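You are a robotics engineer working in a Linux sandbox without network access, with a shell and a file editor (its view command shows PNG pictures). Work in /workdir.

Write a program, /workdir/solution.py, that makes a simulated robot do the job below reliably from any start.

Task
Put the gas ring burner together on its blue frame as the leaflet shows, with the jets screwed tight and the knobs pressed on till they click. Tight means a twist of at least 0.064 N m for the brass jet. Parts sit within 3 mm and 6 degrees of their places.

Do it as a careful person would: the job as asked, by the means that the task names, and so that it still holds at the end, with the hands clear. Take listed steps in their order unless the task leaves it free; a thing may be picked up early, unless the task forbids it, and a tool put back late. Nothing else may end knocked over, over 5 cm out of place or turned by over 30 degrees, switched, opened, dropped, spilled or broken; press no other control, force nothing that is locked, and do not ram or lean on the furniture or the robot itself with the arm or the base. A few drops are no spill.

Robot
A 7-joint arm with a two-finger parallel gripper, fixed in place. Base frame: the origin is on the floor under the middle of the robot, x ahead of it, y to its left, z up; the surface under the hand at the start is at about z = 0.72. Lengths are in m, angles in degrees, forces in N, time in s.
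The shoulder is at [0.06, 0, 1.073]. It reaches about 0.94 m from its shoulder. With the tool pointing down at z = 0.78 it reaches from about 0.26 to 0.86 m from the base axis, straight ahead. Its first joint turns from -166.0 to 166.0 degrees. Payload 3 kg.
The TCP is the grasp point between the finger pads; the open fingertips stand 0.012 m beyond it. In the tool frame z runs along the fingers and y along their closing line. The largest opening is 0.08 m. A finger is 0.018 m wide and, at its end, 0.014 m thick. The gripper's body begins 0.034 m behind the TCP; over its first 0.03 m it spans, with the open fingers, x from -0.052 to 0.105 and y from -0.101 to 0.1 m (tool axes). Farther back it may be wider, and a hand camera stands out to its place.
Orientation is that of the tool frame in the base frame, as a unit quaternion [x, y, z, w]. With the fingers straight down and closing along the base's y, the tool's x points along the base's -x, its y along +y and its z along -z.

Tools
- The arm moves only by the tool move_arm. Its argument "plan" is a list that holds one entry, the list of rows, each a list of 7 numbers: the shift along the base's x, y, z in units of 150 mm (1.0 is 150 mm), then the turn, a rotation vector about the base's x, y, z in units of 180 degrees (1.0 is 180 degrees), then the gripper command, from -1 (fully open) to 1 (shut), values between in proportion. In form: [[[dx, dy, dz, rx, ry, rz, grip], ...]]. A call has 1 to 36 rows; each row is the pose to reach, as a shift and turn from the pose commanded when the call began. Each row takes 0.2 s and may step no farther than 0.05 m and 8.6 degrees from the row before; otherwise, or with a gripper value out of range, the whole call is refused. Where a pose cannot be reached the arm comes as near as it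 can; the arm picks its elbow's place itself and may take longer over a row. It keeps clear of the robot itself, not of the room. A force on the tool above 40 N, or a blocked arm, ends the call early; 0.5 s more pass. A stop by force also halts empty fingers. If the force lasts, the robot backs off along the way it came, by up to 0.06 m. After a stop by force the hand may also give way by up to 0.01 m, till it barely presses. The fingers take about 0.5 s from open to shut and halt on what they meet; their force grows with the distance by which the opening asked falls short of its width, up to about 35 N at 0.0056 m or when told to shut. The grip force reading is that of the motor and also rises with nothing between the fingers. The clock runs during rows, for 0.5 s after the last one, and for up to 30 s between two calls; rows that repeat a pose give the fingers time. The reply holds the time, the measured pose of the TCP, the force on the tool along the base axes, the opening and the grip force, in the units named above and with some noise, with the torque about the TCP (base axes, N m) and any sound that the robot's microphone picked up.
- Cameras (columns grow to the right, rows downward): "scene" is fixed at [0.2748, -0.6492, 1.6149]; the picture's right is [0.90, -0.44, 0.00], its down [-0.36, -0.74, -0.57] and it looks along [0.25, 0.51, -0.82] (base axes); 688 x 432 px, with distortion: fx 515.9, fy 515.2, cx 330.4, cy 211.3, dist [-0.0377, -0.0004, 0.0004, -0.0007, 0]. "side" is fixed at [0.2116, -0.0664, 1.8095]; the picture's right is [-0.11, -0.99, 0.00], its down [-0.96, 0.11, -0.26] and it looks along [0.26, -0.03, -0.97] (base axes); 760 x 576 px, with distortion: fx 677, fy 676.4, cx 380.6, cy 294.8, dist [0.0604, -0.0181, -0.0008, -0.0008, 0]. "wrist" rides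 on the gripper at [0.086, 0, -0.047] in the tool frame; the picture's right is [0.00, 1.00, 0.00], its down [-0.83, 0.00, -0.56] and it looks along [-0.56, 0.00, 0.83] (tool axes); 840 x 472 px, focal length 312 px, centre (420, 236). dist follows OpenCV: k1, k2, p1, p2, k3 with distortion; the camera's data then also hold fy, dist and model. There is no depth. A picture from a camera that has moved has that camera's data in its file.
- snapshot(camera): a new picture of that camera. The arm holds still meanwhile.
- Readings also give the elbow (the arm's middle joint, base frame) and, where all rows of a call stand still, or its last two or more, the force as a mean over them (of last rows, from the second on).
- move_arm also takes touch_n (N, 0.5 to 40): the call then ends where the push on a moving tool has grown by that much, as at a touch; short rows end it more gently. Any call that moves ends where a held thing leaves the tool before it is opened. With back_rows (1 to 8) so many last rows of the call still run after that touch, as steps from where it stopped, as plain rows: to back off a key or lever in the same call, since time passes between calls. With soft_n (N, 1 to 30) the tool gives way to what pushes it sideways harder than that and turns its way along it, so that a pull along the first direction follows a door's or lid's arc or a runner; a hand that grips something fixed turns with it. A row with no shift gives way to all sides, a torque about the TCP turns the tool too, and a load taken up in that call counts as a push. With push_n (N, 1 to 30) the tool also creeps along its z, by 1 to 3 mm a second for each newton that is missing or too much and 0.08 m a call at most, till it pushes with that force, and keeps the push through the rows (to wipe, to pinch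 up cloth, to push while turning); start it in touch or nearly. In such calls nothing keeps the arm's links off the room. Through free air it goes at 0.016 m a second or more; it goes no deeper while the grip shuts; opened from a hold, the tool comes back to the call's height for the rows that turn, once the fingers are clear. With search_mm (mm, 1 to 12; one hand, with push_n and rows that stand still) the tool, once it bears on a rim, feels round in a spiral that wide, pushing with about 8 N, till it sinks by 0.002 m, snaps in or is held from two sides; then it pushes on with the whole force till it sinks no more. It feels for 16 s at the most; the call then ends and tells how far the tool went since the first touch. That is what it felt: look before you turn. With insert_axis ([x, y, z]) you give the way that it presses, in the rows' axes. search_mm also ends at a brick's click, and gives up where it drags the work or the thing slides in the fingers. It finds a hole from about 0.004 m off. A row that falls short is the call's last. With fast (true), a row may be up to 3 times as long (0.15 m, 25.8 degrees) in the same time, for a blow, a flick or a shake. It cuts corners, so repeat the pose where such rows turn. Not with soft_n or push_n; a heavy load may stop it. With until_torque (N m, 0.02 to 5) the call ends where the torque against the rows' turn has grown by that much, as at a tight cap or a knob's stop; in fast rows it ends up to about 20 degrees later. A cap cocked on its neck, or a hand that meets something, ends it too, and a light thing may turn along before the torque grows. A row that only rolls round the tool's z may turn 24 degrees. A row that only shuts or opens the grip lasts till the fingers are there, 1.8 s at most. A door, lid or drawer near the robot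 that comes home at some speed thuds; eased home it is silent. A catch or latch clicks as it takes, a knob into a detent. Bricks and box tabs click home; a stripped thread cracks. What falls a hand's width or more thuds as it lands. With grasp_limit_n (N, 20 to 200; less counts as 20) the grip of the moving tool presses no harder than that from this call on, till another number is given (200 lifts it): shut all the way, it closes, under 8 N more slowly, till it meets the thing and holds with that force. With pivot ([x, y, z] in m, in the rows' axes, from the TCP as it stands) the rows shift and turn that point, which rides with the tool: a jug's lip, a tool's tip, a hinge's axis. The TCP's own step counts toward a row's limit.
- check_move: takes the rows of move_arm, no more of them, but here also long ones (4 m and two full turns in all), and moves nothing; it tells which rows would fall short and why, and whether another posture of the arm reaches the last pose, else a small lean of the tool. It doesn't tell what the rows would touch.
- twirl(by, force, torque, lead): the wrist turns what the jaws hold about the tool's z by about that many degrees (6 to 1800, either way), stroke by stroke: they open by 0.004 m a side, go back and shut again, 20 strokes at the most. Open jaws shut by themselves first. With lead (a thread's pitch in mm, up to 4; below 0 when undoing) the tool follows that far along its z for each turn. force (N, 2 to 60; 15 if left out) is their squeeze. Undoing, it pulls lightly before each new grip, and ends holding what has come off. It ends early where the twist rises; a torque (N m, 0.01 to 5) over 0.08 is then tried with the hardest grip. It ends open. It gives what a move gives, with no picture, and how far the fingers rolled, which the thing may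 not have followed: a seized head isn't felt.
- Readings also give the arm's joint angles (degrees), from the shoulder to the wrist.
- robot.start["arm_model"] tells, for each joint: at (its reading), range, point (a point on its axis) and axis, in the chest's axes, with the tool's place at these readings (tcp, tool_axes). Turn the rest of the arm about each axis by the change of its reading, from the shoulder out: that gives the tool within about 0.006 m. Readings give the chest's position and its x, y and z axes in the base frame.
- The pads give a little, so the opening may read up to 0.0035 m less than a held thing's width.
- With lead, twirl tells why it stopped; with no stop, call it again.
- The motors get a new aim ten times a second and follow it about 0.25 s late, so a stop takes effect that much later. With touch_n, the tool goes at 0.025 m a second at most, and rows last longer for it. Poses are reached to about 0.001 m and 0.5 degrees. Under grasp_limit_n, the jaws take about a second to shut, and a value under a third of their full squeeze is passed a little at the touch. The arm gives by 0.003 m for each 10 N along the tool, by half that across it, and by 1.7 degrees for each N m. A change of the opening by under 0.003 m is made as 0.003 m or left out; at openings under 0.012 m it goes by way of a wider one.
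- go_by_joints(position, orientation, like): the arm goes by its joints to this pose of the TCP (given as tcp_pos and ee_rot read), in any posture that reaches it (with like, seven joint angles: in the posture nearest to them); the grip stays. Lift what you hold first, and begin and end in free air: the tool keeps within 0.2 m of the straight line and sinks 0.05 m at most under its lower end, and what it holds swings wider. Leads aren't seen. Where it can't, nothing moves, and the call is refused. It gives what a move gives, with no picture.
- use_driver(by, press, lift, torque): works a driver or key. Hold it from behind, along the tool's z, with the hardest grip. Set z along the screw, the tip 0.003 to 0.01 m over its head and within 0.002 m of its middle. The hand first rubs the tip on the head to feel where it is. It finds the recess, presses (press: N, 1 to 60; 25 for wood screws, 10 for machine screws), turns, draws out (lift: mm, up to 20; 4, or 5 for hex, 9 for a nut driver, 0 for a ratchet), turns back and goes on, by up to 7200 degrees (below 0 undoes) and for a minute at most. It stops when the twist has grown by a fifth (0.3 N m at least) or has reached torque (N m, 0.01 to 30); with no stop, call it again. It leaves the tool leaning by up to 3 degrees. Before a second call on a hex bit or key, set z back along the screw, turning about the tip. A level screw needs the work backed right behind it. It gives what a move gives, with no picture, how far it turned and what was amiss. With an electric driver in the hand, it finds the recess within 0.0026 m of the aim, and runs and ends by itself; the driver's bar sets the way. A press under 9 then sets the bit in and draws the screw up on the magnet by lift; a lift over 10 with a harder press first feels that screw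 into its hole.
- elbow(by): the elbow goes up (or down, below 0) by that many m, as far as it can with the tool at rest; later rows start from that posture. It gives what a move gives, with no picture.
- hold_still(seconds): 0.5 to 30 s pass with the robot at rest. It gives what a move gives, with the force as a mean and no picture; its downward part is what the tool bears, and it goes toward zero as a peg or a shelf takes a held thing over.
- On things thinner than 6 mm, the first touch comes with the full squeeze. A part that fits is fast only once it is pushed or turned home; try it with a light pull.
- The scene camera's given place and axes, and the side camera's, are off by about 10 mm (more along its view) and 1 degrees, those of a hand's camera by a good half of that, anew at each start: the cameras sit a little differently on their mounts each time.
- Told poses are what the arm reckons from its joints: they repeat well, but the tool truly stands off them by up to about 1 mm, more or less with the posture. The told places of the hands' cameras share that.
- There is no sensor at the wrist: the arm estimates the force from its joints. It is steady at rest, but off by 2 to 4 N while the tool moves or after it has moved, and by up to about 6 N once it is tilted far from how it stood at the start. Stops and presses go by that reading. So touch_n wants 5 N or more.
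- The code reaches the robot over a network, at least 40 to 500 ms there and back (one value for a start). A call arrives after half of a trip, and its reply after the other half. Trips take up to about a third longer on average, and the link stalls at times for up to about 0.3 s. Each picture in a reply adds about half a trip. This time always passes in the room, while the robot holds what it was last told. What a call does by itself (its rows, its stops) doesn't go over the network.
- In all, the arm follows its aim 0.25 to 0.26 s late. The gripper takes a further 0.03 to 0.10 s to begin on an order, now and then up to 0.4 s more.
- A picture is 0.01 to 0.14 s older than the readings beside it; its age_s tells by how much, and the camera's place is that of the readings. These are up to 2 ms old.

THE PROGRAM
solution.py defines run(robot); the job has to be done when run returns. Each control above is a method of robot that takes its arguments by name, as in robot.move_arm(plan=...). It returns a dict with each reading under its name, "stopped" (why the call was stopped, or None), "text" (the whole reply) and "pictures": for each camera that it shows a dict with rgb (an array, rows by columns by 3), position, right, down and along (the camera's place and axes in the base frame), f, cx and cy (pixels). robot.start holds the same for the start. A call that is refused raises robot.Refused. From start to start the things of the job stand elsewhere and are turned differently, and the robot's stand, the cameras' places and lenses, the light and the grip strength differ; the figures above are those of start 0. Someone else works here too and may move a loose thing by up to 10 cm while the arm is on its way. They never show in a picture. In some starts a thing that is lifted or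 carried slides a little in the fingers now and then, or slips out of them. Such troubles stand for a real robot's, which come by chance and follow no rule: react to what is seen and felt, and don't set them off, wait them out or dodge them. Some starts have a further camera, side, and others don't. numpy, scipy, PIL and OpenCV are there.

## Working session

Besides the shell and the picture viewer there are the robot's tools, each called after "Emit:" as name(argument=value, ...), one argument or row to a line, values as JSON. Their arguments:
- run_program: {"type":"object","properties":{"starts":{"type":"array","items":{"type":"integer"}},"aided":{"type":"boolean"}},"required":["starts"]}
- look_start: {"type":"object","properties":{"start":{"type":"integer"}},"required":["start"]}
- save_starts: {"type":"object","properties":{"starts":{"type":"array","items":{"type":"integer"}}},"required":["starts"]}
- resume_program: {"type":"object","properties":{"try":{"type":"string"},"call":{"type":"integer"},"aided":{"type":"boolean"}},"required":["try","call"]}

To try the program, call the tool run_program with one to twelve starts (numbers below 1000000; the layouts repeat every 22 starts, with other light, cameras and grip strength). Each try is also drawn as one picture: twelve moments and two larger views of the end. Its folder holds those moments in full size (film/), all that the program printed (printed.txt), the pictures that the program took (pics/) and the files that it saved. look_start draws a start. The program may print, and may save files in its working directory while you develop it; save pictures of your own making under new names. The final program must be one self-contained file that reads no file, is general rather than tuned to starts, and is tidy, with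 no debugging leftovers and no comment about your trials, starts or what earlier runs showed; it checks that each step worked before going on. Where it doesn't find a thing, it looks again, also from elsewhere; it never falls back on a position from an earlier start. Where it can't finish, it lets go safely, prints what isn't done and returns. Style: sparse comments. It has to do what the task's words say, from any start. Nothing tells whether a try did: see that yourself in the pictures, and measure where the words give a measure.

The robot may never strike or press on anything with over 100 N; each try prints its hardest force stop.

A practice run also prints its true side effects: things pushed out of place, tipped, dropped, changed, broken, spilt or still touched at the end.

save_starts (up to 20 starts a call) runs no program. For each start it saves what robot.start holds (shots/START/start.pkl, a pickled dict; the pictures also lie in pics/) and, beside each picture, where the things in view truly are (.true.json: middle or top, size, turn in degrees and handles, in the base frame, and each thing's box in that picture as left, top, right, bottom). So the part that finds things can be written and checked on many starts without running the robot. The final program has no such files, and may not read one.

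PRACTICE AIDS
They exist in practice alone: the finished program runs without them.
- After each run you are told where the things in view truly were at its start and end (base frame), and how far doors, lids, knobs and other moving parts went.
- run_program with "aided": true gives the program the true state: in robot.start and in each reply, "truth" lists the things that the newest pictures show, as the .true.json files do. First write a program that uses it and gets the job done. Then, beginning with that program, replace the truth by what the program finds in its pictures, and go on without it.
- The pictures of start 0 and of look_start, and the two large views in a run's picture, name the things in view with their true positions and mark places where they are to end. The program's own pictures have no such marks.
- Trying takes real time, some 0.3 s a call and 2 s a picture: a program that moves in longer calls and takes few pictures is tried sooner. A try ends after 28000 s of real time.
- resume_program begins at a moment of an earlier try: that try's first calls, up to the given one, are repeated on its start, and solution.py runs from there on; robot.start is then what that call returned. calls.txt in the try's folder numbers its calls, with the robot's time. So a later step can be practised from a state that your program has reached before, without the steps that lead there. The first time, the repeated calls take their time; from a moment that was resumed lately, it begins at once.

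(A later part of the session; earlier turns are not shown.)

Emit:
run_program(
  starts=[0,1,2,3,4,5,6,7,8,9,10],
)

```text
start 0: the program ran to its end; ended at 35 s after 18 calls; force stops 0; side effects: none; picture: runs/007_start0/film.png
truly, at the start (base frame, m): air sleeve middle [0.399, -0.197, 0.738], turned 78.0 degrees; air sleeve middle [0.398, -0.26, 0.738], turned 118.0 degrees; air sleeve middle [0.409, -0.386, 0.738], turned 151.0 degrees; outer burner ring middle [0.579, 0.082, 0.732], turned -179.0 degrees; inner burner head middle [0.789, 0.17, 0.732], turned 80.0 degrees; large brass crown middle [0.623, 0.314, 0.728], turned -4.0 degrees; small brass crown middle [0.713, 0.121, 0.729], turned 93.0 degrees; pan support middle [0.661, -0.383, 0.768], turned -2.0 degrees; pan support middle [0.659, -0.426, 0.768], turned -2.0 degrees; pan support middle [0.658, -0.47, 0.768], turned -2.0 degrees; pan support middle [0.656, -0.514, 0.768], turned -2.0 degrees; brass jet middle [0.449, -0.218, 0.727], turned 34.0 degrees; brass jet middle [0.506, -0.321, 0.727], turned 35.0 degrees; brass jet middle [0.544, -0.485, 0.727], turned -120.0 degrees; red valve knob middle [0.456, 0.145, 0.731], turned -68.0 degrees; red valve knob middle [0.336, 0.251, 0.731], turned -13.0 degrees
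truly, at the end (base frame, m): air sleeve middle [0.399, -0.197, 0.738], turned 78.0 degrees; air sleeve middle [0.398, -0.26, 0.738], turned 118.0 degrees; air sleeve middle [0.409, -0.386, 0.738], turned 151.0 degrees; outer burner ring middle [0.579, 0.082, 0.732], turned -179.0 degrees; inner burner head middle [0.789, 0.17, 0.732], turned 80.0 degrees; large brass crown middle [0.623, 0.314, 0.728], turned -4.0 degrees; small brass crown middle [0.713, 0.121, 0.729], turned 93.0 degrees; pan support middle [0.661, -0.383, 0.768], turned -2.0 degrees; pan support middle [0.659, -0.426, 0.768], turned -2.0 degrees; pan support middle [0.658, -0.47, 0.768], turned -2.0 degrees; pan support middle [0.656, -0.514, 0.768], turned -2.0 degrees; brass jet middle [0.449, -0.218, 0.727], turned 34.0 degrees; brass jet middle [0.506, -0.321, 0.727], turned 35.0 degrees; brass jet middle [0.544, -0.485, 0.727], turned -120.0 degrees; red valve knob middle [0.456, 0.145, 0.731], turned -68.0 degrees; red valve knob middle [0.336, 0.251, 0.731], turned -13.0 degrees
  pic 2
  pic 4
  pic 6
  pic 8
  pic 10
  pic 12
  pic 14
  pic 16
  pic 18
MOUNT [0.08634288764486511, 0.0003774594492567174, -0.05190100709286261, -26.310611078579836, -27.33244357193752, 86.68061356738895]
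FRAME [0.6495765721565887, -0.18097672124570344, 0.7200193803190043, -0.0814599893164418]
LEAFLET [0.7692811865229375, -0.18215036373071145, 0.72, -0.13931006419070774] [ 0.1197 -0.001  -0.    ] -0.05785007487426594

start 1: the program ran to its end; ended at 39 s after 18 calls; force stops 0; side effects: none; picture: runs/007_start1/film.png
truly, at the start (base frame, m): air sleeve middle [0.418, -0.414, 0.738], turned 100.0 degrees; air sleeve middle [0.684, -0.433, 0.738], turned -14.0 degrees; air sleeve middle [0.428, -0.281, 0.738], turned 82.0 degrees; outer burner ring middle [0.566, 0.132, 0.732], turned -90.0 degrees; inner burner head middle [0.798, 0.196, 0.732], turned 58.0 degrees; large brass crown middle [0.664, 0.381, 0.728], turned -117.0 degrees; small brass crown middle [0.702, 0.138, 0.728], turned 93.0 degrees; pan support middle [0.63, -0.239, 0.768], turned -8.0 degrees; pan support middle [0.623, -0.282, 0.768], turned -8.0 degrees; pan support middle [0.617, -0.326, 0.768], turned -8.0 degrees; pan support middle [0.611, -0.37, 0.768], turned -8.0 degrees; brass jet middle [0.541, -0.33, 0.727], turned 82.0 degrees; brass jet middle [0.42, -0.235, 0.727], turned -109.0 degrees; brass jet middle [0.425, -0.042, 0.727], turned 97.0 degrees; red valve knob middle [0.379, 0.353, 0.731], turned 98.0 degrees; red valve knob middle [0.442, 0.075, 0.731], turned -63.0 degrees
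truly, at the end (base frame, m): air sleeve middle [0.418, -0.414, 0.738], turned 100.0 degrees; air sleeve middle [0.684, -0.433, 0.738], turned -14.0 degrees; air sleeve middle [0.428, -0.281, 0.738], turned 82.0 degrees; outer burner ring middle [0.566, 0.132, 0.732], turned -90.0 degrees; inner burner head middle [0.798, 0.196, 0.732], turned 58.0 degrees; large brass crown middle [0.664, 0.381, 0.728], turned -117.0 degrees; small brass crown middle [0.702, 0.138, 0.728], turned 93.0 degrees; pan support middle [0.63, -0.239, 0.768], turned -8.0 degrees; pan support middle [0.623, -0.282, 0.768], turned -8.0 degrees; pan support middle [0.617, -0.326, 0.768], turned -8.0 degrees; pan support middle [0.611, -0.37, 0.768], turned -8.0 degrees; brass jet middle [0.541, -0.33, 0.727], turned 82.0 degrees; brass jet middle [0.42, -0.235, 0.727], turned -109.0 degrees; brass jet middle [0.425, -0.042, 0.727], turned 97.0 degrees; red valve knob middle [0.379, 0.353, 0.731], turned 98.0 degrees; red valve knob middle [0.442, 0.075, 0.731], turned -63.0 degrees
  pic 2
  pic 4
  pic 6
  pic 8
  pic 10
  pic 12
  pic 14
  pic 16
  pic 18
MOUNT [0.09404658312096979, -0.0025324624955763006, -0.05170159037919518, -27.380717495967005, -27.134937539022076, 86.60139663531427]
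FRAME [0.6498591864630321, -0.07873964671796757, 0.7201390624791589, 0.14627145656598156]
LEAFLET [0.7788457993467147, -0.08905112483852998, 0.72, 0.18243079558286074] [ 0.129  -0.0106 -0.0001] 0.03615933901687918

start 2: the program ran to its end; ended at 38 s after 19 calls; force stops 0; side effects: none; picture: runs/007_start2/film.png
truly, at the start (base frame, m): air sleeve middle [0.385, -0.166, 0.738], turned -23.0 degrees; air sleeve middle [0.47, -0.408, 0.738], turned -45.0 degrees; air sleeve middle [0.549, -0.439, 0.738], turned -179.0 degrees; outer burner ring middle [0.563, 0.026, 0.732], turned -91.0 degrees; inner burner head middle [0.714, 0.06, 0.732], turned 175.0 degrees; large brass crown middle [0.579, 0.246, 0.728], turned 85.0 degrees; small brass crown middle [0.72, 0.147, 0.728], turned -54.0 degrees; pan support middle [0.662, -0.364, 0.768], turned 18.0 degrees; pan support middle [0.676, -0.406, 0.768], turned 18.0 degrees; pan support middle [0.69, -0.448, 0.768], turned 18.0 degrees; pan support middle [0.704, -0.49, 0.768], turned 18.0 degrees; brass jet middle [0.532, -0.373, 0.727], turned -167.0 degrees; brass jet middle [0.418, -0.473, 0.727], turned -143.0 degrees; brass jet middle [0.466, -0.262, 0.727], turned -89.0 degrees; red valve knob middle [0.429, 0.199, 0.731], turned 28.0 degrees; red valve knob middle [0.444, -0.098, 0.731], turned 41.0 degrees
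truly, at the end (base frame, m): air sleeve middle [0.385, -0.166, 0.738], turned -23.0 degrees; air sleeve middle [0.47, -0.408, 0.738], turned -45.0 degrees; air sleeve middle [0.549, -0.439, 0.738], turned -179.0 degrees; outer burner ring middle [0.563, 0.026, 0.732], turned -91.0 degrees; inner burner head middle [0.714, 0.06, 0.732], turned 175.0 degrees; large brass crown middle [0.579, 0.246, 0.728], turned 85.0 degrees; small brass crown middle [0.72, 0.147, 0.728], turned -54.0 degrees; pan support middle [0.662, -0.364, 0.768], turned 18.0 degrees; pan support middle [0.676, -0.406, 0.768], turned 18.0 degrees; pan support middle [0.69, -0.448, 0.768], turned 18.0 degrees; pan support middle [0.704, -0.49, 0.768], turned 18.0 degrees; brass jet middle [0.532, -0.373, 0.727], turned -167.0 degrees; brass jet middle [0.418, -0.473, 0.727], turned -143.0 degrees; brass jet middle [0.466, -0.262, 0.727], turned -89.0 degrees; red valve knob middle [0.429, 0.199, 0.731], turned 28.0 degrees; red valve knob middle [0.444, -0.098, 0.731], turned 41.0 degrees
  pic 2
  pic 4
  pic 6
  pic 8
  pic 10
  pic 12
  pic 14
  pic 17
  pic 19
MOUNT [0.08659271329379153, -0.001078843308660074, -0.05559176684218025, -27.07214100343912, -26.762912146524563, 87.6483776104851]
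FRAME [0.6497492336109838, -0.1799420061426547, 0.7198503114752154, 0.020303763552354644]
LEAFLET [0.7826762339995026, -0.17989147286180587, 0.72, 1.6463236569110187] [0.1329 0.     0.0001] 1.626019893358664

start 3: the program ran to its end; ended at 38 s after 18 calls; force stops 0; side effects: none; picture: runs/007_start3/film.png
truly, at the start (base frame, m): air sleeve middle [0.636, 0.203, 0.738], turned -48.0 degrees; air sleeve middle [0.625, 0.102, 0.738], turned 78.0 degrees; air sleeve middle [0.776, 0.093, 0.738], turned -29.0 degrees; outer burner ring middle [0.391, 0.493, 0.732], turned -42.0 degrees; inner burner head middle [0.286, 0.36, 0.732], turned 150.0 degrees; large brass crown middle [0.212, 0.674, 0.728], turned -56.0 degrees; small brass crown middle [0.401, 0.713, 0.728], turned 132.0 degrees; pan support middle [0.704, 0.294, 0.768], turned 70.0 degrees; pan support middle [0.745, 0.279, 0.768], turned 70.0 degrees; pan support middle [0.787, 0.264, 0.768], turned 70.0 degrees; pan support middle [0.828, 0.249, 0.768], turned 70.0 degrees; brass jet middle [0.592, 0.217, 0.727], turned -166.0 degrees; brass jet middle [0.457, 0.256, 0.727], turned 161.0 degrees; brass jet middle [0.603, 0.155, 0.727], turned -88.0 degrees; red valve knob middle [0.51, 0.586, 0.731], turned -67.0 degrees; red valve knob middle [0.11, 0.409, 0.731], turned 70.0 degrees
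truly, at the end (base frame, m): air sleeve middle [0.636, 0.203, 0.738], turned -48.0 degrees; air sleeve middle [0.625, 0.102, 0.738], turned 78.0 degrees; air sleeve middle [0.776, 0.093, 0.738], turned -29.0 degrees; outer burner ring middle [0.391, 0.493, 0.732], turned -42.0 degrees; inner burner head middle [0.286, 0.36, 0.732], turned 150.0 degrees; large brass crown middle [0.212, 0.674, 0.728], turned -56.0 degrees; small brass crown middle [0.401, 0.713, 0.728], turned 132.0 degrees; pan support middle [0.704, 0.294, 0.768], turned 70.0 degrees; pan support middle [0.745, 0.279, 0.768], turned 70.0 degrees; pan support middle [0.787, 0.264, 0.768], turned 70.0 degrees; pan support middle [0.828, 0.249, 0.768], turned 70.0 degrees; brass jet middle [0.592, 0.217, 0.727], turned -166.0 degrees; brass jet middle [0.457, 0.256, 0.727], turned 161.0 degrees; brass jet middle [0.603, 0.155, 0.727], turned -88.0 degrees; red valve knob middle [0.51, 0.586, 0.731], turned -67.0 degrees; red valve knob middle [0.11, 0.409, 0.731], turned 70.0 degrees
  pic 2
  pic 4
  pic 6
  pic 8
  pic 10
  pic 12
  pic 14
  pic 16
  pic 18
MOUNT [0.07717067163280986, 0.0002310055455364096, -0.04751617736619784, -27.096610286778823, -27.116267035594937, 87.66972940594638]
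FRAME [0.5860976378025249, 0.4031811972238508, 0.7195011025571012, 45.05436278095658]
LEAFLET [0.6812585498543562, 0.4963284002305146, 0.72, 45.245460413502826] [ 0.1332 -0.0016  0.0005] 0.19109763254624568

start 4: the program ran to its end; ended at 33 s after 18 calls; force stops 0; side effects: none; picture: runs/007_start4/film.png
truly, at the start (base frame, m): air sleeve middle [0.729, -0.367, 0.738], turned -4.0 degrees; air sleeve middle [0.379, -0.12, 0.738], turned -46.0 degrees; air sleeve middle [0.43, -0.162, 0.738], turned -89.0 degrees; outer burner ring middle [0.552, 0.157, 0.732], turned -84.0 degrees; inner burner head middle [0.699, 0.097, 0.732], turned 94.0 degrees; large brass crown middle [0.676, 0.385, 0.728], turned -82.0 degrees; small brass crown middle [0.853, 0.261, 0.728], turned -170.0 degrees; pan support middle [0.644, -0.26, 0.768], turned 2.0 degrees; pan support middle [0.646, -0.304, 0.768], turned 2.0 degrees; pan support middle [0.648, -0.348, 0.768], turned 2.0 degrees; pan support middle [0.649, -0.392, 0.768], turned 2.0 degrees; brass jet middle [0.805, -0.338, 0.727], turned 25.0 degrees; brass jet middle [0.497, -0.414, 0.727], turned 120.0 degrees; brass jet middle [0.41, -0.219, 0.727], turned 110.0 degrees; red valve knob middle [0.504, 0.385, 0.731], turned -141.0 degrees; red valve knob middle [0.386, -0.006, 0.731], turned 169.0 degrees
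truly, at the end (base frame, m): air sleeve middle [0.729, -0.367, 0.738], turned -4.0 degrees; air sleeve middle [0.379, -0.12, 0.738], turned -46.0 degrees; air sleeve middle [0.43, -0.162, 0.738], turned -89.0 degrees; outer burner ring middle [0.552, 0.157, 0.732], turned -84.0 degrees; inner burner head middle [0.699, 0.097, 0.732], turned 94.0 degrees; large brass crown middle [0.676, 0.385, 0.728], turned -82.0 degrees; small brass crown middle [0.853, 0.261, 0.728], turned -170.0 degrees; pan support middle [0.644, -0.26, 0.768], turned 2.0 degrees; pan support middle [0.646, -0.304, 0.768], turned 2.0 degrees; pan support middle [0.648, -0.348, 0.768], turned 2.0 degrees; pan support middle [0.649, -0.392, 0.768], turned 2.0 degrees; brass jet middle [0.805, -0.338, 0.727], turned 25.0 degrees; brass jet middle [0.497, -0.414, 0.727], turned 120.0 degrees; brass jet middle [0.41, -0.219, 0.727], turned 110.0 degrees; red valve knob middle [0.504, 0.385, 0.731], turned -141.0 degrees; red valve knob middle [0.386, -0.006, 0.731], turned 169.0 degrees
  pic 2
  pic 4
  pic 6
  pic 8
  pic 10
  pic 12
  pic 14
  pic 16
  pic 18
MOUNT [0.09162246708007335, 0.0018360978410236844, -0.05251272626634797, -26.421596684332176, -26.478523357712593, 87.8025674335643]
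FRAME [0.6502147066197117, -0.0795225576615567, 0.7202730054875794, 0.05383624666223423]
LEAFLET [0.786500740993023, -0.07811422339085845, 0.72, 1.2696148854783276] [ 0.1363  0.0013 -0.0003] 1.2157786388160934

start 5: the program ran to its end; ended at 36 s after 18 calls; force stops 0; side effects: none; picture: runs/007_start5/film.png
truly, at the start (base frame, m): air sleeve middle [0.529, -0.323, 0.738], turned -17.0 degrees; air sleeve middle [0.484, -0.243, 0.738], turned -23.0 degrees; air sleeve middle [0.439, -0.086, 0.738], turned 91.0 degrees; outer burner ring middle [0.565, 0.145, 0.732], turned -91.0 degrees; inner burner head middle [0.817, 0.253, 0.732], turned -145.0 degrees; large brass crown middle [0.639, 0.407, 0.728], turned -142.0 degrees; small brass crown middle [0.713, 0.138, 0.728], turned -122.0 degrees; pan support middle [0.685, -0.272, 0.768], turned 8.0 degrees; pan support middle [0.691, -0.315, 0.768], turned 8.0 degrees; pan support middle [0.697, -0.359, 0.768], turned 8.0 degrees; pan support middle [0.703, -0.402, 0.768], turned 8.0 degrees; brass jet middle [0.411, -0.16, 0.727], turned 0.0 degrees; brass jet middle [0.469, -0.417, 0.727], turned 8.0 degrees; brass jet middle [0.608, -0.222, 0.727], turned 110.0 degrees; red valve knob middle [0.3, 0.162, 0.731], turned 130.0 degrees; red valve knob middle [0.442, 0.105, 0.731], turned -9.0 degrees
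truly, at the end (base frame, m): air sleeve middle [0.529, -0.323, 0.738], turned -17.0 degrees; air sleeve middle [0.484, -0.243, 0.738], turned -23.0 degrees; air sleeve middle [0.439, -0.086, 0.738], turned 91.0 degrees; outer burner ring middle [0.565, 0.145, 0.732], turned -91.0 degrees; inner burner head middle [0.817, 0.253, 0.732], turned -145.0 degrees; large brass crown middle [0.639, 0.407, 0.728], turned -142.0 degrees; small brass crown middle [0.713, 0.138, 0.728], turned -122.0 degrees; pan support middle [0.685, -0.272, 0.768], turned 8.0 degrees; pan support middle [0.691, -0.315, 0.768], turned 8.0 degrees; pan support middle [0.697, -0.359, 0.768], turned 8.0 degrees; pan support middle [0.703, -0.402, 0.768], turned 8.0 degrees; brass jet middle [0.411, -0.16, 0.727], turned 0.0 degrees; brass jet middle [0.469, -0.417, 0.727], turned 8.0 degrees; brass jet middle [0.608, -0.222, 0.727], turned 110.0 degrees; red valve knob middle [0.3, 0.162, 0.731], turned 130.0 degrees; red valve knob middle [0.442, 0.105, 0.731], turned -9.0 degrees
  pic 2
  pic 4
  pic 6
  pic 8
  pic 10
  pic 12
  pic 14
  pic 16
  pic 18
MOUNT [0.08109279852836583, -0.0022179297491909796, -0.03954597178112887, -26.856818267534425, -26.82481595052563, 86.6318966215992]
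FRAME [0.6501280097170977, -0.07990797259796216, 0.7201068469965376, 0.010039521167917013]
LEAFLET [0.784886116786998, -0.07953602074525572, 0.72, -1.8461622308342134] [ 0.1348  0.0003 -0.0001] -1.8562017520021303

start 6: the program ran to its end; ended at 40 s after 18 calls; force stops 0; side effects: none; picture: runs/007_start6/film.png
truly, at the start (base frame, m): air sleeve middle [0.424, -0.179, 0.738], turned -111.0 degrees; air sleeve middle [0.59, -0.237, 0.738], turned -166.0 degrees; air sleeve middle [0.537, -0.227, 0.738], turned 78.0 degrees; outer burner ring middle [0.503, 0.193, 0.732], turned -59.0 degrees; inner burner head middle [0.669, 0.097, 0.732], turned -75.0 degrees; large brass crown middle [0.801, 0.326, 0.728], turned -174.0 degrees; small brass crown middle [0.828, 0.197, 0.728], turned 174.0 degrees; pan support middle [0.662, -0.287, 0.768], turned 2.0 degrees; pan support middle [0.664, -0.331, 0.768], turned 2.0 degrees; pan support middle [0.665, -0.375, 0.768], turned 2.0 degrees; pan support middle [0.667, -0.419, 0.768], turned 2.0 degrees; brass jet middle [0.761, -0.336, 0.727], turned 69.0 degrees; brass jet middle [0.431, -0.051, 0.727], turned -53.0 degrees; brass jet middle [0.576, -0.288, 0.727], turned -173.0 degrees; red valve knob middle [0.593, 0.44, 0.731], turned 70.0 degrees; red valve knob middle [0.503, 0.394, 0.731], turned -168.0 degrees
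truly, at the end (base frame, m): air sleeve middle [0.424, -0.179, 0.738], turned -111.0 degrees; air sleeve middle [0.59, -0.237, 0.738], turned -166.0 degrees; air sleeve middle [0.537, -0.227, 0.738], turned 78.0 degrees; outer burner ring middle [0.503, 0.193, 0.732], turned -59.0 degrees; inner burner head middle [0.669, 0.097, 0.732], turned -75.0 degrees; large brass crown middle [0.801, 0.326, 0.728], turned -174.0 degrees; small brass crown middle [0.828, 0.197, 0.728], turned 174.0 degrees; pan support middle [0.662, -0.287, 0.768], turned 2.0 degrees; pan support middle [0.664, -0.331, 0.768], turned 2.0 degrees; pan support middle [0.665, -0.375, 0.768], turned 2.0 degrees; pan support middle [0.667, -0.419, 0.768], turned 2.0 degrees; brass jet middle [0.761, -0.336, 0.727], turned 69.0 degrees; brass jet middle [0.431, -0.051, 0.727], turned -53.0 degrees; brass jet middle [0.576, -0.288, 0.727], turned -173.0 degrees; red valve knob middle [0.593, 0.44, 0.731], turned 70.0 degrees; red valve knob middle [0.503, 0.394, 0.731], turned -168.0 degrees
  pic 2
  pic 4
  pic 6
  pic 8
  pic 10
  pic 12
  pic 14
  pic 16
  pic 18
MOUNT [0.0836909624720367, 0.00013746313586479033, -0.044161348231213, -26.804449799524225, -27.074261736863956, 86.81681526212056]
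FRAME [0.6500465782789423, -0.07990983202606308, 0.7200998491200525, 0.011390325710133377]
LEAFLET [0.7904740136920854, -0.08465612436327079, 0.72, -0.912355014111301] [ 0.1404 -0.0048 -0.0001] -0.9237453398214345

start 7: the program ran to its end; ended at 36 s after 18 calls; force stops 0; side effects: none; picture: runs/007_start7/film.png
truly, at the start (base frame, m): air sleeve middle [0.837, 0.009, 0.738], turned 144.0 degrees; air sleeve middle [0.567, 0.105, 0.738], turned -114.0 degrees; air sleeve middle [0.918, 0.195, 0.738], turned 115.0 degrees; outer burner ring middle [0.45, 0.439, 0.732], turned -43.0 degrees; inner burner head middle [0.596, 0.523, 0.732], turned 141.0 degrees; large brass crown middle [0.276, 0.632, 0.728], turned -122.0 degrees; small brass crown middle [0.66, 0.622, 0.728], turned -13.0 degrees; pan support middle [0.73, 0.163, 0.768], turned 57.0 degrees; pan support middle [0.766, 0.139, 0.768], turned 57.0 degrees; pan support middle [0.803, 0.115, 0.768], turned 57.0 degrees; pan support middle [0.84, 0.091, 0.768], turned 57.0 degrees; brass jet middle [0.498, 0.135, 0.727], turned -86.0 degrees; brass jet middle [0.473, 0.255, 0.727], turned 54.0 degrees; brass jet middle [0.692, -0.086, 0.727], turned -60.0 degrees; red valve knob middle [0.286, 0.356, 0.731], turned 0.0 degrees; red valve knob middle [0.353, 0.151, 0.731], turned -20.0 degrees
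truly, at the end (base frame, m): air sleeve middle [0.837, 0.009, 0.738], turned 144.0 degrees; air sleeve middle [0.567, 0.105, 0.738], turned -114.0 degrees; air sleeve middle [0.918, 0.195, 0.738], turned 115.0 degrees; outer burner ring middle [0.45, 0.439, 0.732], turned -43.0 degrees; inner burner head middle [0.596, 0.523, 0.732], turned 141.0 degrees; large brass crown middle [0.276, 0.632, 0.728], turned -122.0 degrees; small brass crown middle [0.66, 0.622, 0.728], turned -13.0 degrees; pan support middle [0.73, 0.163, 0.768], turned 57.0 degrees; pan support middle [0.766, 0.139, 0.768], turned 57.0 degrees; pan support middle [0.803, 0.115, 0.768], turned 57.0 degrees; pan support middle [0.84, 0.091, 0.768], turned 57.0 degrees; brass jet middle [0.498, 0.135, 0.727], turned -86.0 degrees; brass jet middle [0.473, 0.255, 0.727], turned 54.0 degrees; brass jet middle [0.692, -0.086, 0.727], turned -60.0 degrees; red valve knob middle [0.286, 0.356, 0.731], turned 0.0 degrees; red valve knob middle [0.353, 0.151, 0.731], turned -20.0 degrees
  pic 2
  pic 4
  pic 6
  pic 8
  pic 10
  pic 12
  pic 14
  pic 16
  pic 18
MOUNT [0.07908628995894297, 0.004734393698221808, -0.033658896731971914, -26.990142768467432, -26.735687510663134, 87.27445776616369]
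FRAME [0.6584371784146492, 0.33201084502805167, 0.7200816310637311, 44.96319489367287]
LEAFLET [0.7459660188254628, 0.4236877805520714, 0.72, 48.32359743177912] [ 0.1267  0.003  -0.0001] 3.36040253810625

start 8: the program ran to its end; ended at 33 s after 18 calls; force stops 0; side effects: none; picture: runs/007_start8/film.png
truly, at the start (base frame, m): air sleeve middle [0.498, -0.017, 0.738], turned 37.0 degrees; air sleeve middle [0.492, -0.391, 0.738], turned 134.0 degrees; air sleeve middle [0.404, -0.275, 0.738], turned 76.0 degrees; outer burner ring middle [0.405, 0.138, 0.732], turned 31.0 degrees; inner burner head middle [0.658, 0.008, 0.732], turned 73.0 degrees; large brass crown middle [0.81, 0.22, 0.728], turned 6.0 degrees; small brass crown middle [0.691, 0.089, 0.729], turned 99.0 degrees; pan support middle [0.686, -0.363, 0.768], turned 2.0 degrees; pan support middle [0.687, -0.407, 0.768], turned 2.0 degrees; pan support middle [0.689, -0.451, 0.768], turned 2.0 degrees; pan support middle [0.69, -0.495, 0.768], turned 2.0 degrees; brass jet middle [0.443, -0.517, 0.727], turned -93.0 degrees; brass jet middle [0.604, -0.442, 0.727], turned 139.0 degrees; brass jet middle [0.404, -0.424, 0.727], turned 117.0 degrees; red valve knob middle [0.797, 0.077, 0.731], turned 97.0 degrees; red valve knob middle [0.674, 0.163, 0.731], turned 52.0 degrees
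truly, at the end (base frame, m): air sleeve middle [0.498, -0.017, 0.738], turned 37.0 degrees; air sleeve middle [0.492, -0.391, 0.738], turned 134.0 degrees; air sleeve middle [0.404, -0.275, 0.738], turned 76.0 degrees; outer burner ring middle [0.405, 0.138, 0.732], turned 31.0 degrees; inner burner head middle [0.658, 0.008, 0.732], turned 73.0 degrees; large brass crown middle [0.81, 0.22, 0.728], turned 6.0 degrees; small brass crown middle [0.691, 0.089, 0.729], turned 99.0 degrees; pan support middle [0.686, -0.363, 0.768], turned 2.0 degrees; pan support middle [0.687, -0.407, 0.768], turned 2.0 degrees; pan support middle [0.689, -0.451, 0.768], turned 2.0 degrees; pan support middle [0.69, -0.495, 0.768], turned 2.0 degrees; brass jet middle [0.443, -0.517, 0.727], turned -93.0 degrees; brass jet middle [0.604, -0.442, 0.727], turned 139.0 degrees; brass jet middle [0.404, -0.424, 0.727], turned 117.0 degrees; red valve knob middle [0.797, 0.077, 0.731], turned 97.0 degrees; red valve knob middle [0.674, 0.163, 0.731], turned 52.0 degrees
  pic 2
  pic 4
  pic 6
  pic 8
  pic 10
  pic 12
  pic 14
  pic 16
  pic 18
MOUNT [0.0885545257716747, 0.006768916810970745, -0.0522958813112033, -27.13978847205833, -26.62138714578335, 86.67712725676124]
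FRAME [0.6500330682320103, -0.18009590579724694, 0.7203474686009469, -0.03298397063571425]
LEAFLET [0.7831854383536092, -0.21128516088479168, 0.72, 0.18193771063503522] [ 0.1332 -0.0311 -0.0003] 0.21492168127074948

start 9: the program ran to its end; ended at 35 s after 18 calls; force stops 0; side effects: none; picture: runs/007_start9/film.png
truly, at the start (base frame, m): air sleeve middle [0.732, -0.56, 0.738], turned -4.0 degrees; air sleeve middle [0.465, -0.412, 0.738], turned -11.0 degrees; air sleeve middle [0.489, -0.602, 0.738], turned -148.0 degrees; outer burner ring middle [0.562, -0.013, 0.732], turned -89.0 degrees; inner burner head middle [0.421, -0.145, 0.732], turned 134.0 degrees; large brass crown middle [0.863, 0.124, 0.728], turned 131.0 degrees; small brass crown middle [0.433, 0.131, 0.728], turned 160.0 degrees; pan support middle [0.652, -0.394, 0.768], turned -4.0 degrees; pan support middle [0.648, -0.438, 0.768], turned -4.0 degrees; pan support middle [0.645, -0.482, 0.768], turned -4.0 degrees; pan support middle [0.642, -0.526, 0.768], turned -4.0 degrees; brass jet middle [0.38, -0.313, 0.727], turned 20.0 degrees; brass jet middle [0.726, -0.365, 0.727], turned 67.0 degrees; brass jet middle [0.758, -0.506, 0.727], turned 7.0 degrees; red valve knob middle [0.615, 0.213, 0.731], turned -130.0 degrees; red valve knob middle [0.42, 0.024, 0.731], turned -8.0 degrees
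truly, at the end (base frame, m): air sleeve middle [0.732, -0.56, 0.738], turned -4.0 degrees; air sleeve middle [0.465, -0.412, 0.738], turned -11.0 degrees; air sleeve middle [0.489, -0.602, 0.738], turned -148.0 degrees; outer burner ring middle [0.562, -0.013, 0.732], turned -89.0 degrees; inner burner head middle [0.421, -0.145, 0.732], turned 134.0 degrees; large brass crown middle [0.863, 0.124, 0.728], turned 131.0 degrees; small brass crown middle [0.433, 0.131, 0.728], turned 160.0 degrees; pan support middle [0.652, -0.394, 0.768], turned -4.0 degrees; pan support middle [0.648, -0.438, 0.768], turned -4.0 degrees; pan support middle [0.645, -0.482, 0.768], turned -4.0 degrees; pan support middle [0.642, -0.526, 0.768], turned -4.0 degrees; brass jet middle [0.38, -0.313, 0.727], turned 20.0 degrees; brass jet middle [0.726, -0.365, 0.727], turned 67.0 degrees; brass jet middle [0.758, -0.506, 0.727], turned 7.0 degrees; red valve knob middle [0.615, 0.213, 0.731], turned -130.0 degrees; red valve knob middle [0.42, 0.024, 0.731], turned -8.0 degrees
  pic 2
  pic 4
  pic 6
  pic 8
  pic 10
  pic 12
  pic 14
  pic 16
  pic 18
MOUNT [0.07816531010085133, -0.0012930279029024203, -0.04849796468524154, -27.192437340020515, -27.22797746145693, 87.61800181446168]
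FRAME [0.6501350980675898, -0.23006514911578316, 0.7200524879707774, -0.003010054556750535]
LEAFLET [0.7793446644958015, -0.23391333794342398, 0.72, -1.7700559391853325] [ 0.1292 -0.0038 -0.0001] -1.767045884628582

start 10: the program ran to its end; ended at 37 s after 18 calls; force stops 0; side effects: none; picture: runs/007_start10/film.png
truly, at the start (base frame, m): air sleeve middle [0.582, -0.361, 0.738], turned -69.0 degrees; air sleeve middle [0.478, -0.298, 0.738], turned -142.0 degrees; air sleeve middle [0.393, -0.161, 0.738], turned 126.0 degrees; outer burner ring middle [0.57, 0.152, 0.732], turned -97.0 degrees; inner burner head middle [0.389, -0.018, 0.732], turned -137.0 degrees; large brass crown middle [0.715, 0.36, 0.728], turned 95.0 degrees; small brass crown middle [0.714, 0.074, 0.728], turned -160.0 degrees; pan support middle [0.682, -0.296, 0.768], turned -8.0 degrees; pan support middle [0.676, -0.339, 0.768], turned -8.0 degrees; pan support middle [0.669, -0.383, 0.768], turned -8.0 degrees; pan support middle [0.663, -0.426, 0.768], turned -8.0 degrees; brass jet middle [0.461, -0.127, 0.727], turned -61.0 degrees; brass jet middle [0.813, -0.302, 0.727], turned 17.0 degrees; brass jet middle [0.386, -0.354, 0.727], turned 165.0 degrees; red valve knob middle [0.37, 0.086, 0.731], turned 18.0 degrees; red valve knob middle [0.442, 0.345, 0.731], turned -65.0 degrees
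truly, at the end (base frame, m): air sleeve middle [0.582, -0.361, 0.738], turned -69.0 degrees; air sleeve middle [0.478, -0.298, 0.738], turned -142.0 degrees; air sleeve middle [0.393, -0.161, 0.738], turned 126.0 degrees; outer burner ring middle [0.57, 0.152, 0.732], turned -97.0 degrees; inner burner head middle [0.389, -0.018, 0.732], turned -137.0 degrees; large brass crown middle [0.715, 0.36, 0.728], turned 95.0 degrees; small brass crown middle [0.714, 0.074, 0.728], turned -160.0 degrees; pan support middle [0.682, -0.296, 0.768], turned -8.0 degrees; pan support middle [0.676, -0.339, 0.768], turned -8.0 degrees; pan support middle [0.669, -0.383, 0.768], turned -8.0 degrees; pan support middle [0.663, -0.426, 0.768], turned -8.0 degrees; brass jet middle [0.461, -0.127, 0.727], turned -61.0 degrees; brass jet middle [0.813, -0.302, 0.727], turned 17.0 degrees; brass jet middle [0.386, -0.354, 0.727], turned 165.0 degrees; red valve knob middle [0.37, 0.086, 0.731], turned 18.0 degrees; red valve knob middle [0.442, 0.345, 0.731], turned -65.0 degrees
  pic 2
  pic 4
  pic 6
  pic 8
  pic 10
  pic 12
  pic 14
  pic 16
  pic 18
MOUNT [0.08575329105402388, 0.0037388973873468097, -0.04903266514875022, -26.155387954291612, -27.25460079668036, 87.2472022837905]
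FRAME [0.649762713706893, -0.08026662359984114, 0.7196987947764194, -0.026312832133592978]
LEAFLET [0.7919241372900114, -0.08434498781358273, 0.72, 1.7705545482059195] [ 0.1422 -0.004   0.0003] 1.7968673803395125
```

```bash
cd /workdir && ls && wc -l src/*.py *.py && cat src/a_geom.py src/b_arm.py
```

```text
dev.py
e1.py
e2.py
e3.py
f1.py
f2.py
f3.py
f4.py
frames.pkl
g1.py
g2.py
ld.py
lib0.py
m1.py
m2.py
m3.py
m4.py
m5.py
mont.py
pics
runs
shots
solution.py
spy.py
src
st.py
st2.py
start0
t_meas.py
tri.py
v
x1.py
x2.py
    93 src/a_geom.py
   120 src/b_arm.py
   184 src/c_fit.py
   131 src/d_shapes.py
   110 src/e_bench.py
    92 src/f2_maps.py
   112 src/f_eyes.py
    34 src/g_grasps.py
    94 src/h_survey.py
    22 dev.py
    34 e1.py
    19 e2.py
    32 e3.py
    40 f1.py
    26 f2.py
    21 f3.py
     9 f4.py
    17 g1.py
     6 g2.py
    28 ld.py
    30 lib0.py
    25 m1.py
    25 m2.py
    33 m3.py
    27 m4.py
    32 m5.py
    20 mont.py
  1035 solution.py
    52 spy.py
    14 st.py
     7 st2.py
     8 t_meas.py
    18 tri.py
   191 x1.py
    13 x2.py
  2754 total
"""Assembles the gas ring burner on its blue frame, in the order of the leaflet."""
import itertools

import cv2
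import numpy as np
from scipy.ndimage import median_filter
from scipy.spatial.transform import Rotation

MM = 1e-3
TABLE = 0.72
UP = np.array([0.0, 0.0, 1.0])
DOWN = np.diag([-1.0, 1.0, -1.0])


class Trouble(Exception):
    """A step did not work out; it may be tried again."""


def rot(vec):
    return cv2.Rodrigues(np.radians(np.asarray(vec, float)))[0]


def rotvec(R):
    return Rotation.from_matrix(R).as_rotvec(degrees=True)


def rx(a):
    return rot([a, 0, 0])


def ry(a):
    return rot([0, a, 0])


def rz(a):
    return rot([0, 0, a])


def wrap(a, period=360.0):
    return (a + period / 2) % period - period / 2


def heading(v):
    return float(np.degrees(np.arctan2(v[1], v[0])))


def norm(v):
    return float(np.linalg.norm(v))


def tool(yaw, tilt=0.0):
    """Tool axes for a camera that faces `yaw`; a positive tilt lifts the camera's side."""
    return rz(yaw) @ DOWN @ ry(tilt)


class Pose:
    def __init__(self, p=(0, 0, 0), R=None):
        self.p = np.array(p, float)
        self.R = np.eye(3) if R is None else np.array(R, float)

    def __call__(self, pts):
        return np.asarray(pts, float) @ self.R.T + self.p

    def __mul__(self, other):
        return Pose(self(other.p), self.R @ other.R)

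    def inv(self):
        return Pose(-self.R.T @ self.p, self.R.T)

    def shifted(self, d):
        return Pose(self.p + d, self.R)

    def raised(self, h):
        return self.shifted(h * UP)

    @property
    def yaw(self):
        return heading(self.R[:, 0])

    @property
    def lean(self):
        return float(np.degrees(np.arccos(np.clip(self.R[2, 2], -1, 1))))


def lathe(*profile, at=(0, 0), n=32):
    """Corners of a convex turned shape from (radius, height) pairs in mm."""
    a = np.arange(n) * 2 * np.pi / n
    rings = [np.c_[at[0] + r * np.cos(a), at[1] + r * np.sin(a), np.full(n, z)] for r, z in profile]
    return np.vstack(rings) * MM


def block(xs, ys, zs):
    return np.array(list(itertools.product(xs, ys, zs)), float) * MM


# ---------------------------------------------------------------- the arm

class Chain:
    """The arm's kinematics, with the elbow kept upright."""

    def __init__(self, start):
        model = start["arm_model"]
        chest = Pose(start["chest position"], np.array(start["chest axes"]).T)
        self.at, self.range = np.array(model["at"]), np.array(model["range"])
        self.points, self.axes = chest(model["point"]), np.array(model["axis"]) @ chest.R.T
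        self.tcp = chest * Pose(model["tcp"], np.array(model["tool_axes"]).T)
        self.shoulder = self.points[0]

    def forward(self, q):
        R, p, points, axes = np.eye(3), np.zeros(3), [], []
        for point, axis, turn in zip(self.points, self.axes, q - self.at):
            points.append(R @ point + p)
            axes.append(R @ axis)
            R = R @ rot(axis * turn)
            p = points[-1] - R @ point
        return Pose(p, R) * self.tcp, np.array(points), np.array(axes)

    def solve(self, pose, near=None, margin=5.0):
        """Joint angles for a tool pose, or None."""
        if near is None:
            q = np.array([heading(pose.p - self.shoulder), 20, 0, 110, 0, 50, 0.0])
            q[6] = q[0] - heading(pose.R[:, 1]) + 90
        else:
            q = np.array(near, float)
            q[2] = 0
        free = [0, 1, 3, 4, 5, 6]
        for _ in range(25):
            at, points, axes = self.forward(q)
            miss = np.r_[pose.p - at.p, 0.3 * cv2.Rodrigues(pose.R @ at.R.T)[0].ravel()]
            if norm(miss) < 3e-4:
                if near is None:
                    q[6] = wrap(q[6] - self.range[6].mean()) + self.range[6].mean()
                within = np.all(q > self.range[:, 0] + margin) and np.all(q < self.range[:, 1] - margin)
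                return q if within and q[3] > 36 else None
            J = np.c_[np.cross(axes, at.p - points), 0.3 * axes].T[:, free]
            step = np.degrees(np.linalg.solve(J.T @ J + 1e-4 * np.eye(6), J.T @ miss))
            q[free] += step * min(1, 30 / np.abs(step).max())
        return None

    def balls(self, q):
        """Middles and radii of balls that cover the elbow, the forearm and the wrist."""
        at, points, _ = self.forward(q)
        flange = at([0, 0, -0.15])
        forearm = np.linspace(points[3], points[4], 6)
        return np.vstack([forearm, points[6] + 0.09 * (points[6] - at.p) / norm(points[6] - at.p), flange]), \
            np.r_[np.full(6, 0.085), 0.07, 0.05]


class Arm:
    """Moves the tool. Rows always count from the measured pose, so errors do not add up."""

    def __init__(self, robot):
        self.robot, self.chain = robot, Chain(robot.start)
        self.take(robot.start)
        self.grip = 1 - self.opening / 0.04

    def take(self, reply):
        self.reply, self.stopped = reply, reply["stopped"]
        self.pose = Pose(reply["tcp_pos"], Rotation.from_quat(reply["ee_rot"]).as_matrix())
        self.joints = np.array(reply["joint angles"], float)
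        self.opening, self.force = reply["opening"], np.array(reply["ft_force"], float)
        return not self.stopped

    def rows(self, moves, **options):
        """Runs (shift, turn) rows; True if nothing stopped them."""
        grip = float(np.clip(self.grip, -1, 1))
        plan = [[*map(float, np.divide(shift, 0.15)), *map(float, np.divide(turn, 180)), grip] for shift, turn in moves]
        return self.take(self.robot.move_arm(plan=[plan], **options))

    def follow(self, path, settle=2, **options):
        path = list(path) + [path[-1]] * settle
        origin = self.pose
        while path:
            moves = []
            while path and len(moves) < 36 and (len(moves) < 2 or norm(moves[-1][1]) < 110):
                pose = path.pop(0)
                moves.append((pose.p - origin.p, rotvec(pose.R @ origin.R.T)))
            if not self.rows(moves, **options):
                return False
            origin = pose
        return True

    def line(self, goal, step=0.03, **options):
        return self.follow(between(self.pose, goal, step), **options)

    def shift(self, d, step=0.03, **options):
        return self.line(self.pose.shifted(d), step, **options)

    def jaws(self, opening, **options):
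        self.grip = 1 - opening / 0.04
        return self.rows([(np.zeros(3), np.zeros(3))], **options)

    def rest(self, seconds=0.5):
        self.take(self.robot.hold_still(seconds=seconds))


def between(a, b, step=0.03, turn=6.5):
    """Evenly spaced poses on the straight way from a to b, without a."""
    vec = rotvec(b.R @ a.R.T)
    n = int(max(norm(b.p - a.p) / step, norm(vec) / turn)) + 1
    return [Pose(a.p + (b.p - a.p) * t, rot(vec * t) @ a.R) for t in np.arange(1, n + 1) / n]


def swing(a, b, axis, spin, step=0.03, turn=6.0):
    """Poses from a to b on an arc round the upright `axis`, with the tool turning by about `spin` degrees."""
    ra, rb = norm((a.p - axis)[:2]), norm((b.p - axis)[:2])
    start = heading(a.p - axis)
    sweep = wrap(heading(b.p - axis) - start)
    rest = rotvec(rz(-spin) @ b.R @ a.R.T)
    way = np.hypot(np.radians(sweep) * max(ra, rb), np.hypot(rb - ra, b.p[2] - a.p[2]))
    n = int(max(way / step, (abs(spin) + norm(rest)) / turn)) + 1
    return [Pose([*(axis + rz(start + sweep * t)[:, 0] * (ra + (rb - ra) * t))[:2], a.p[2] + (b.p[2] - a.p[2]) * t],
                 rz(spin * t) @ rot(rest * t) @ a.R) for t in np.arange(1, n + 1) / n]
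```

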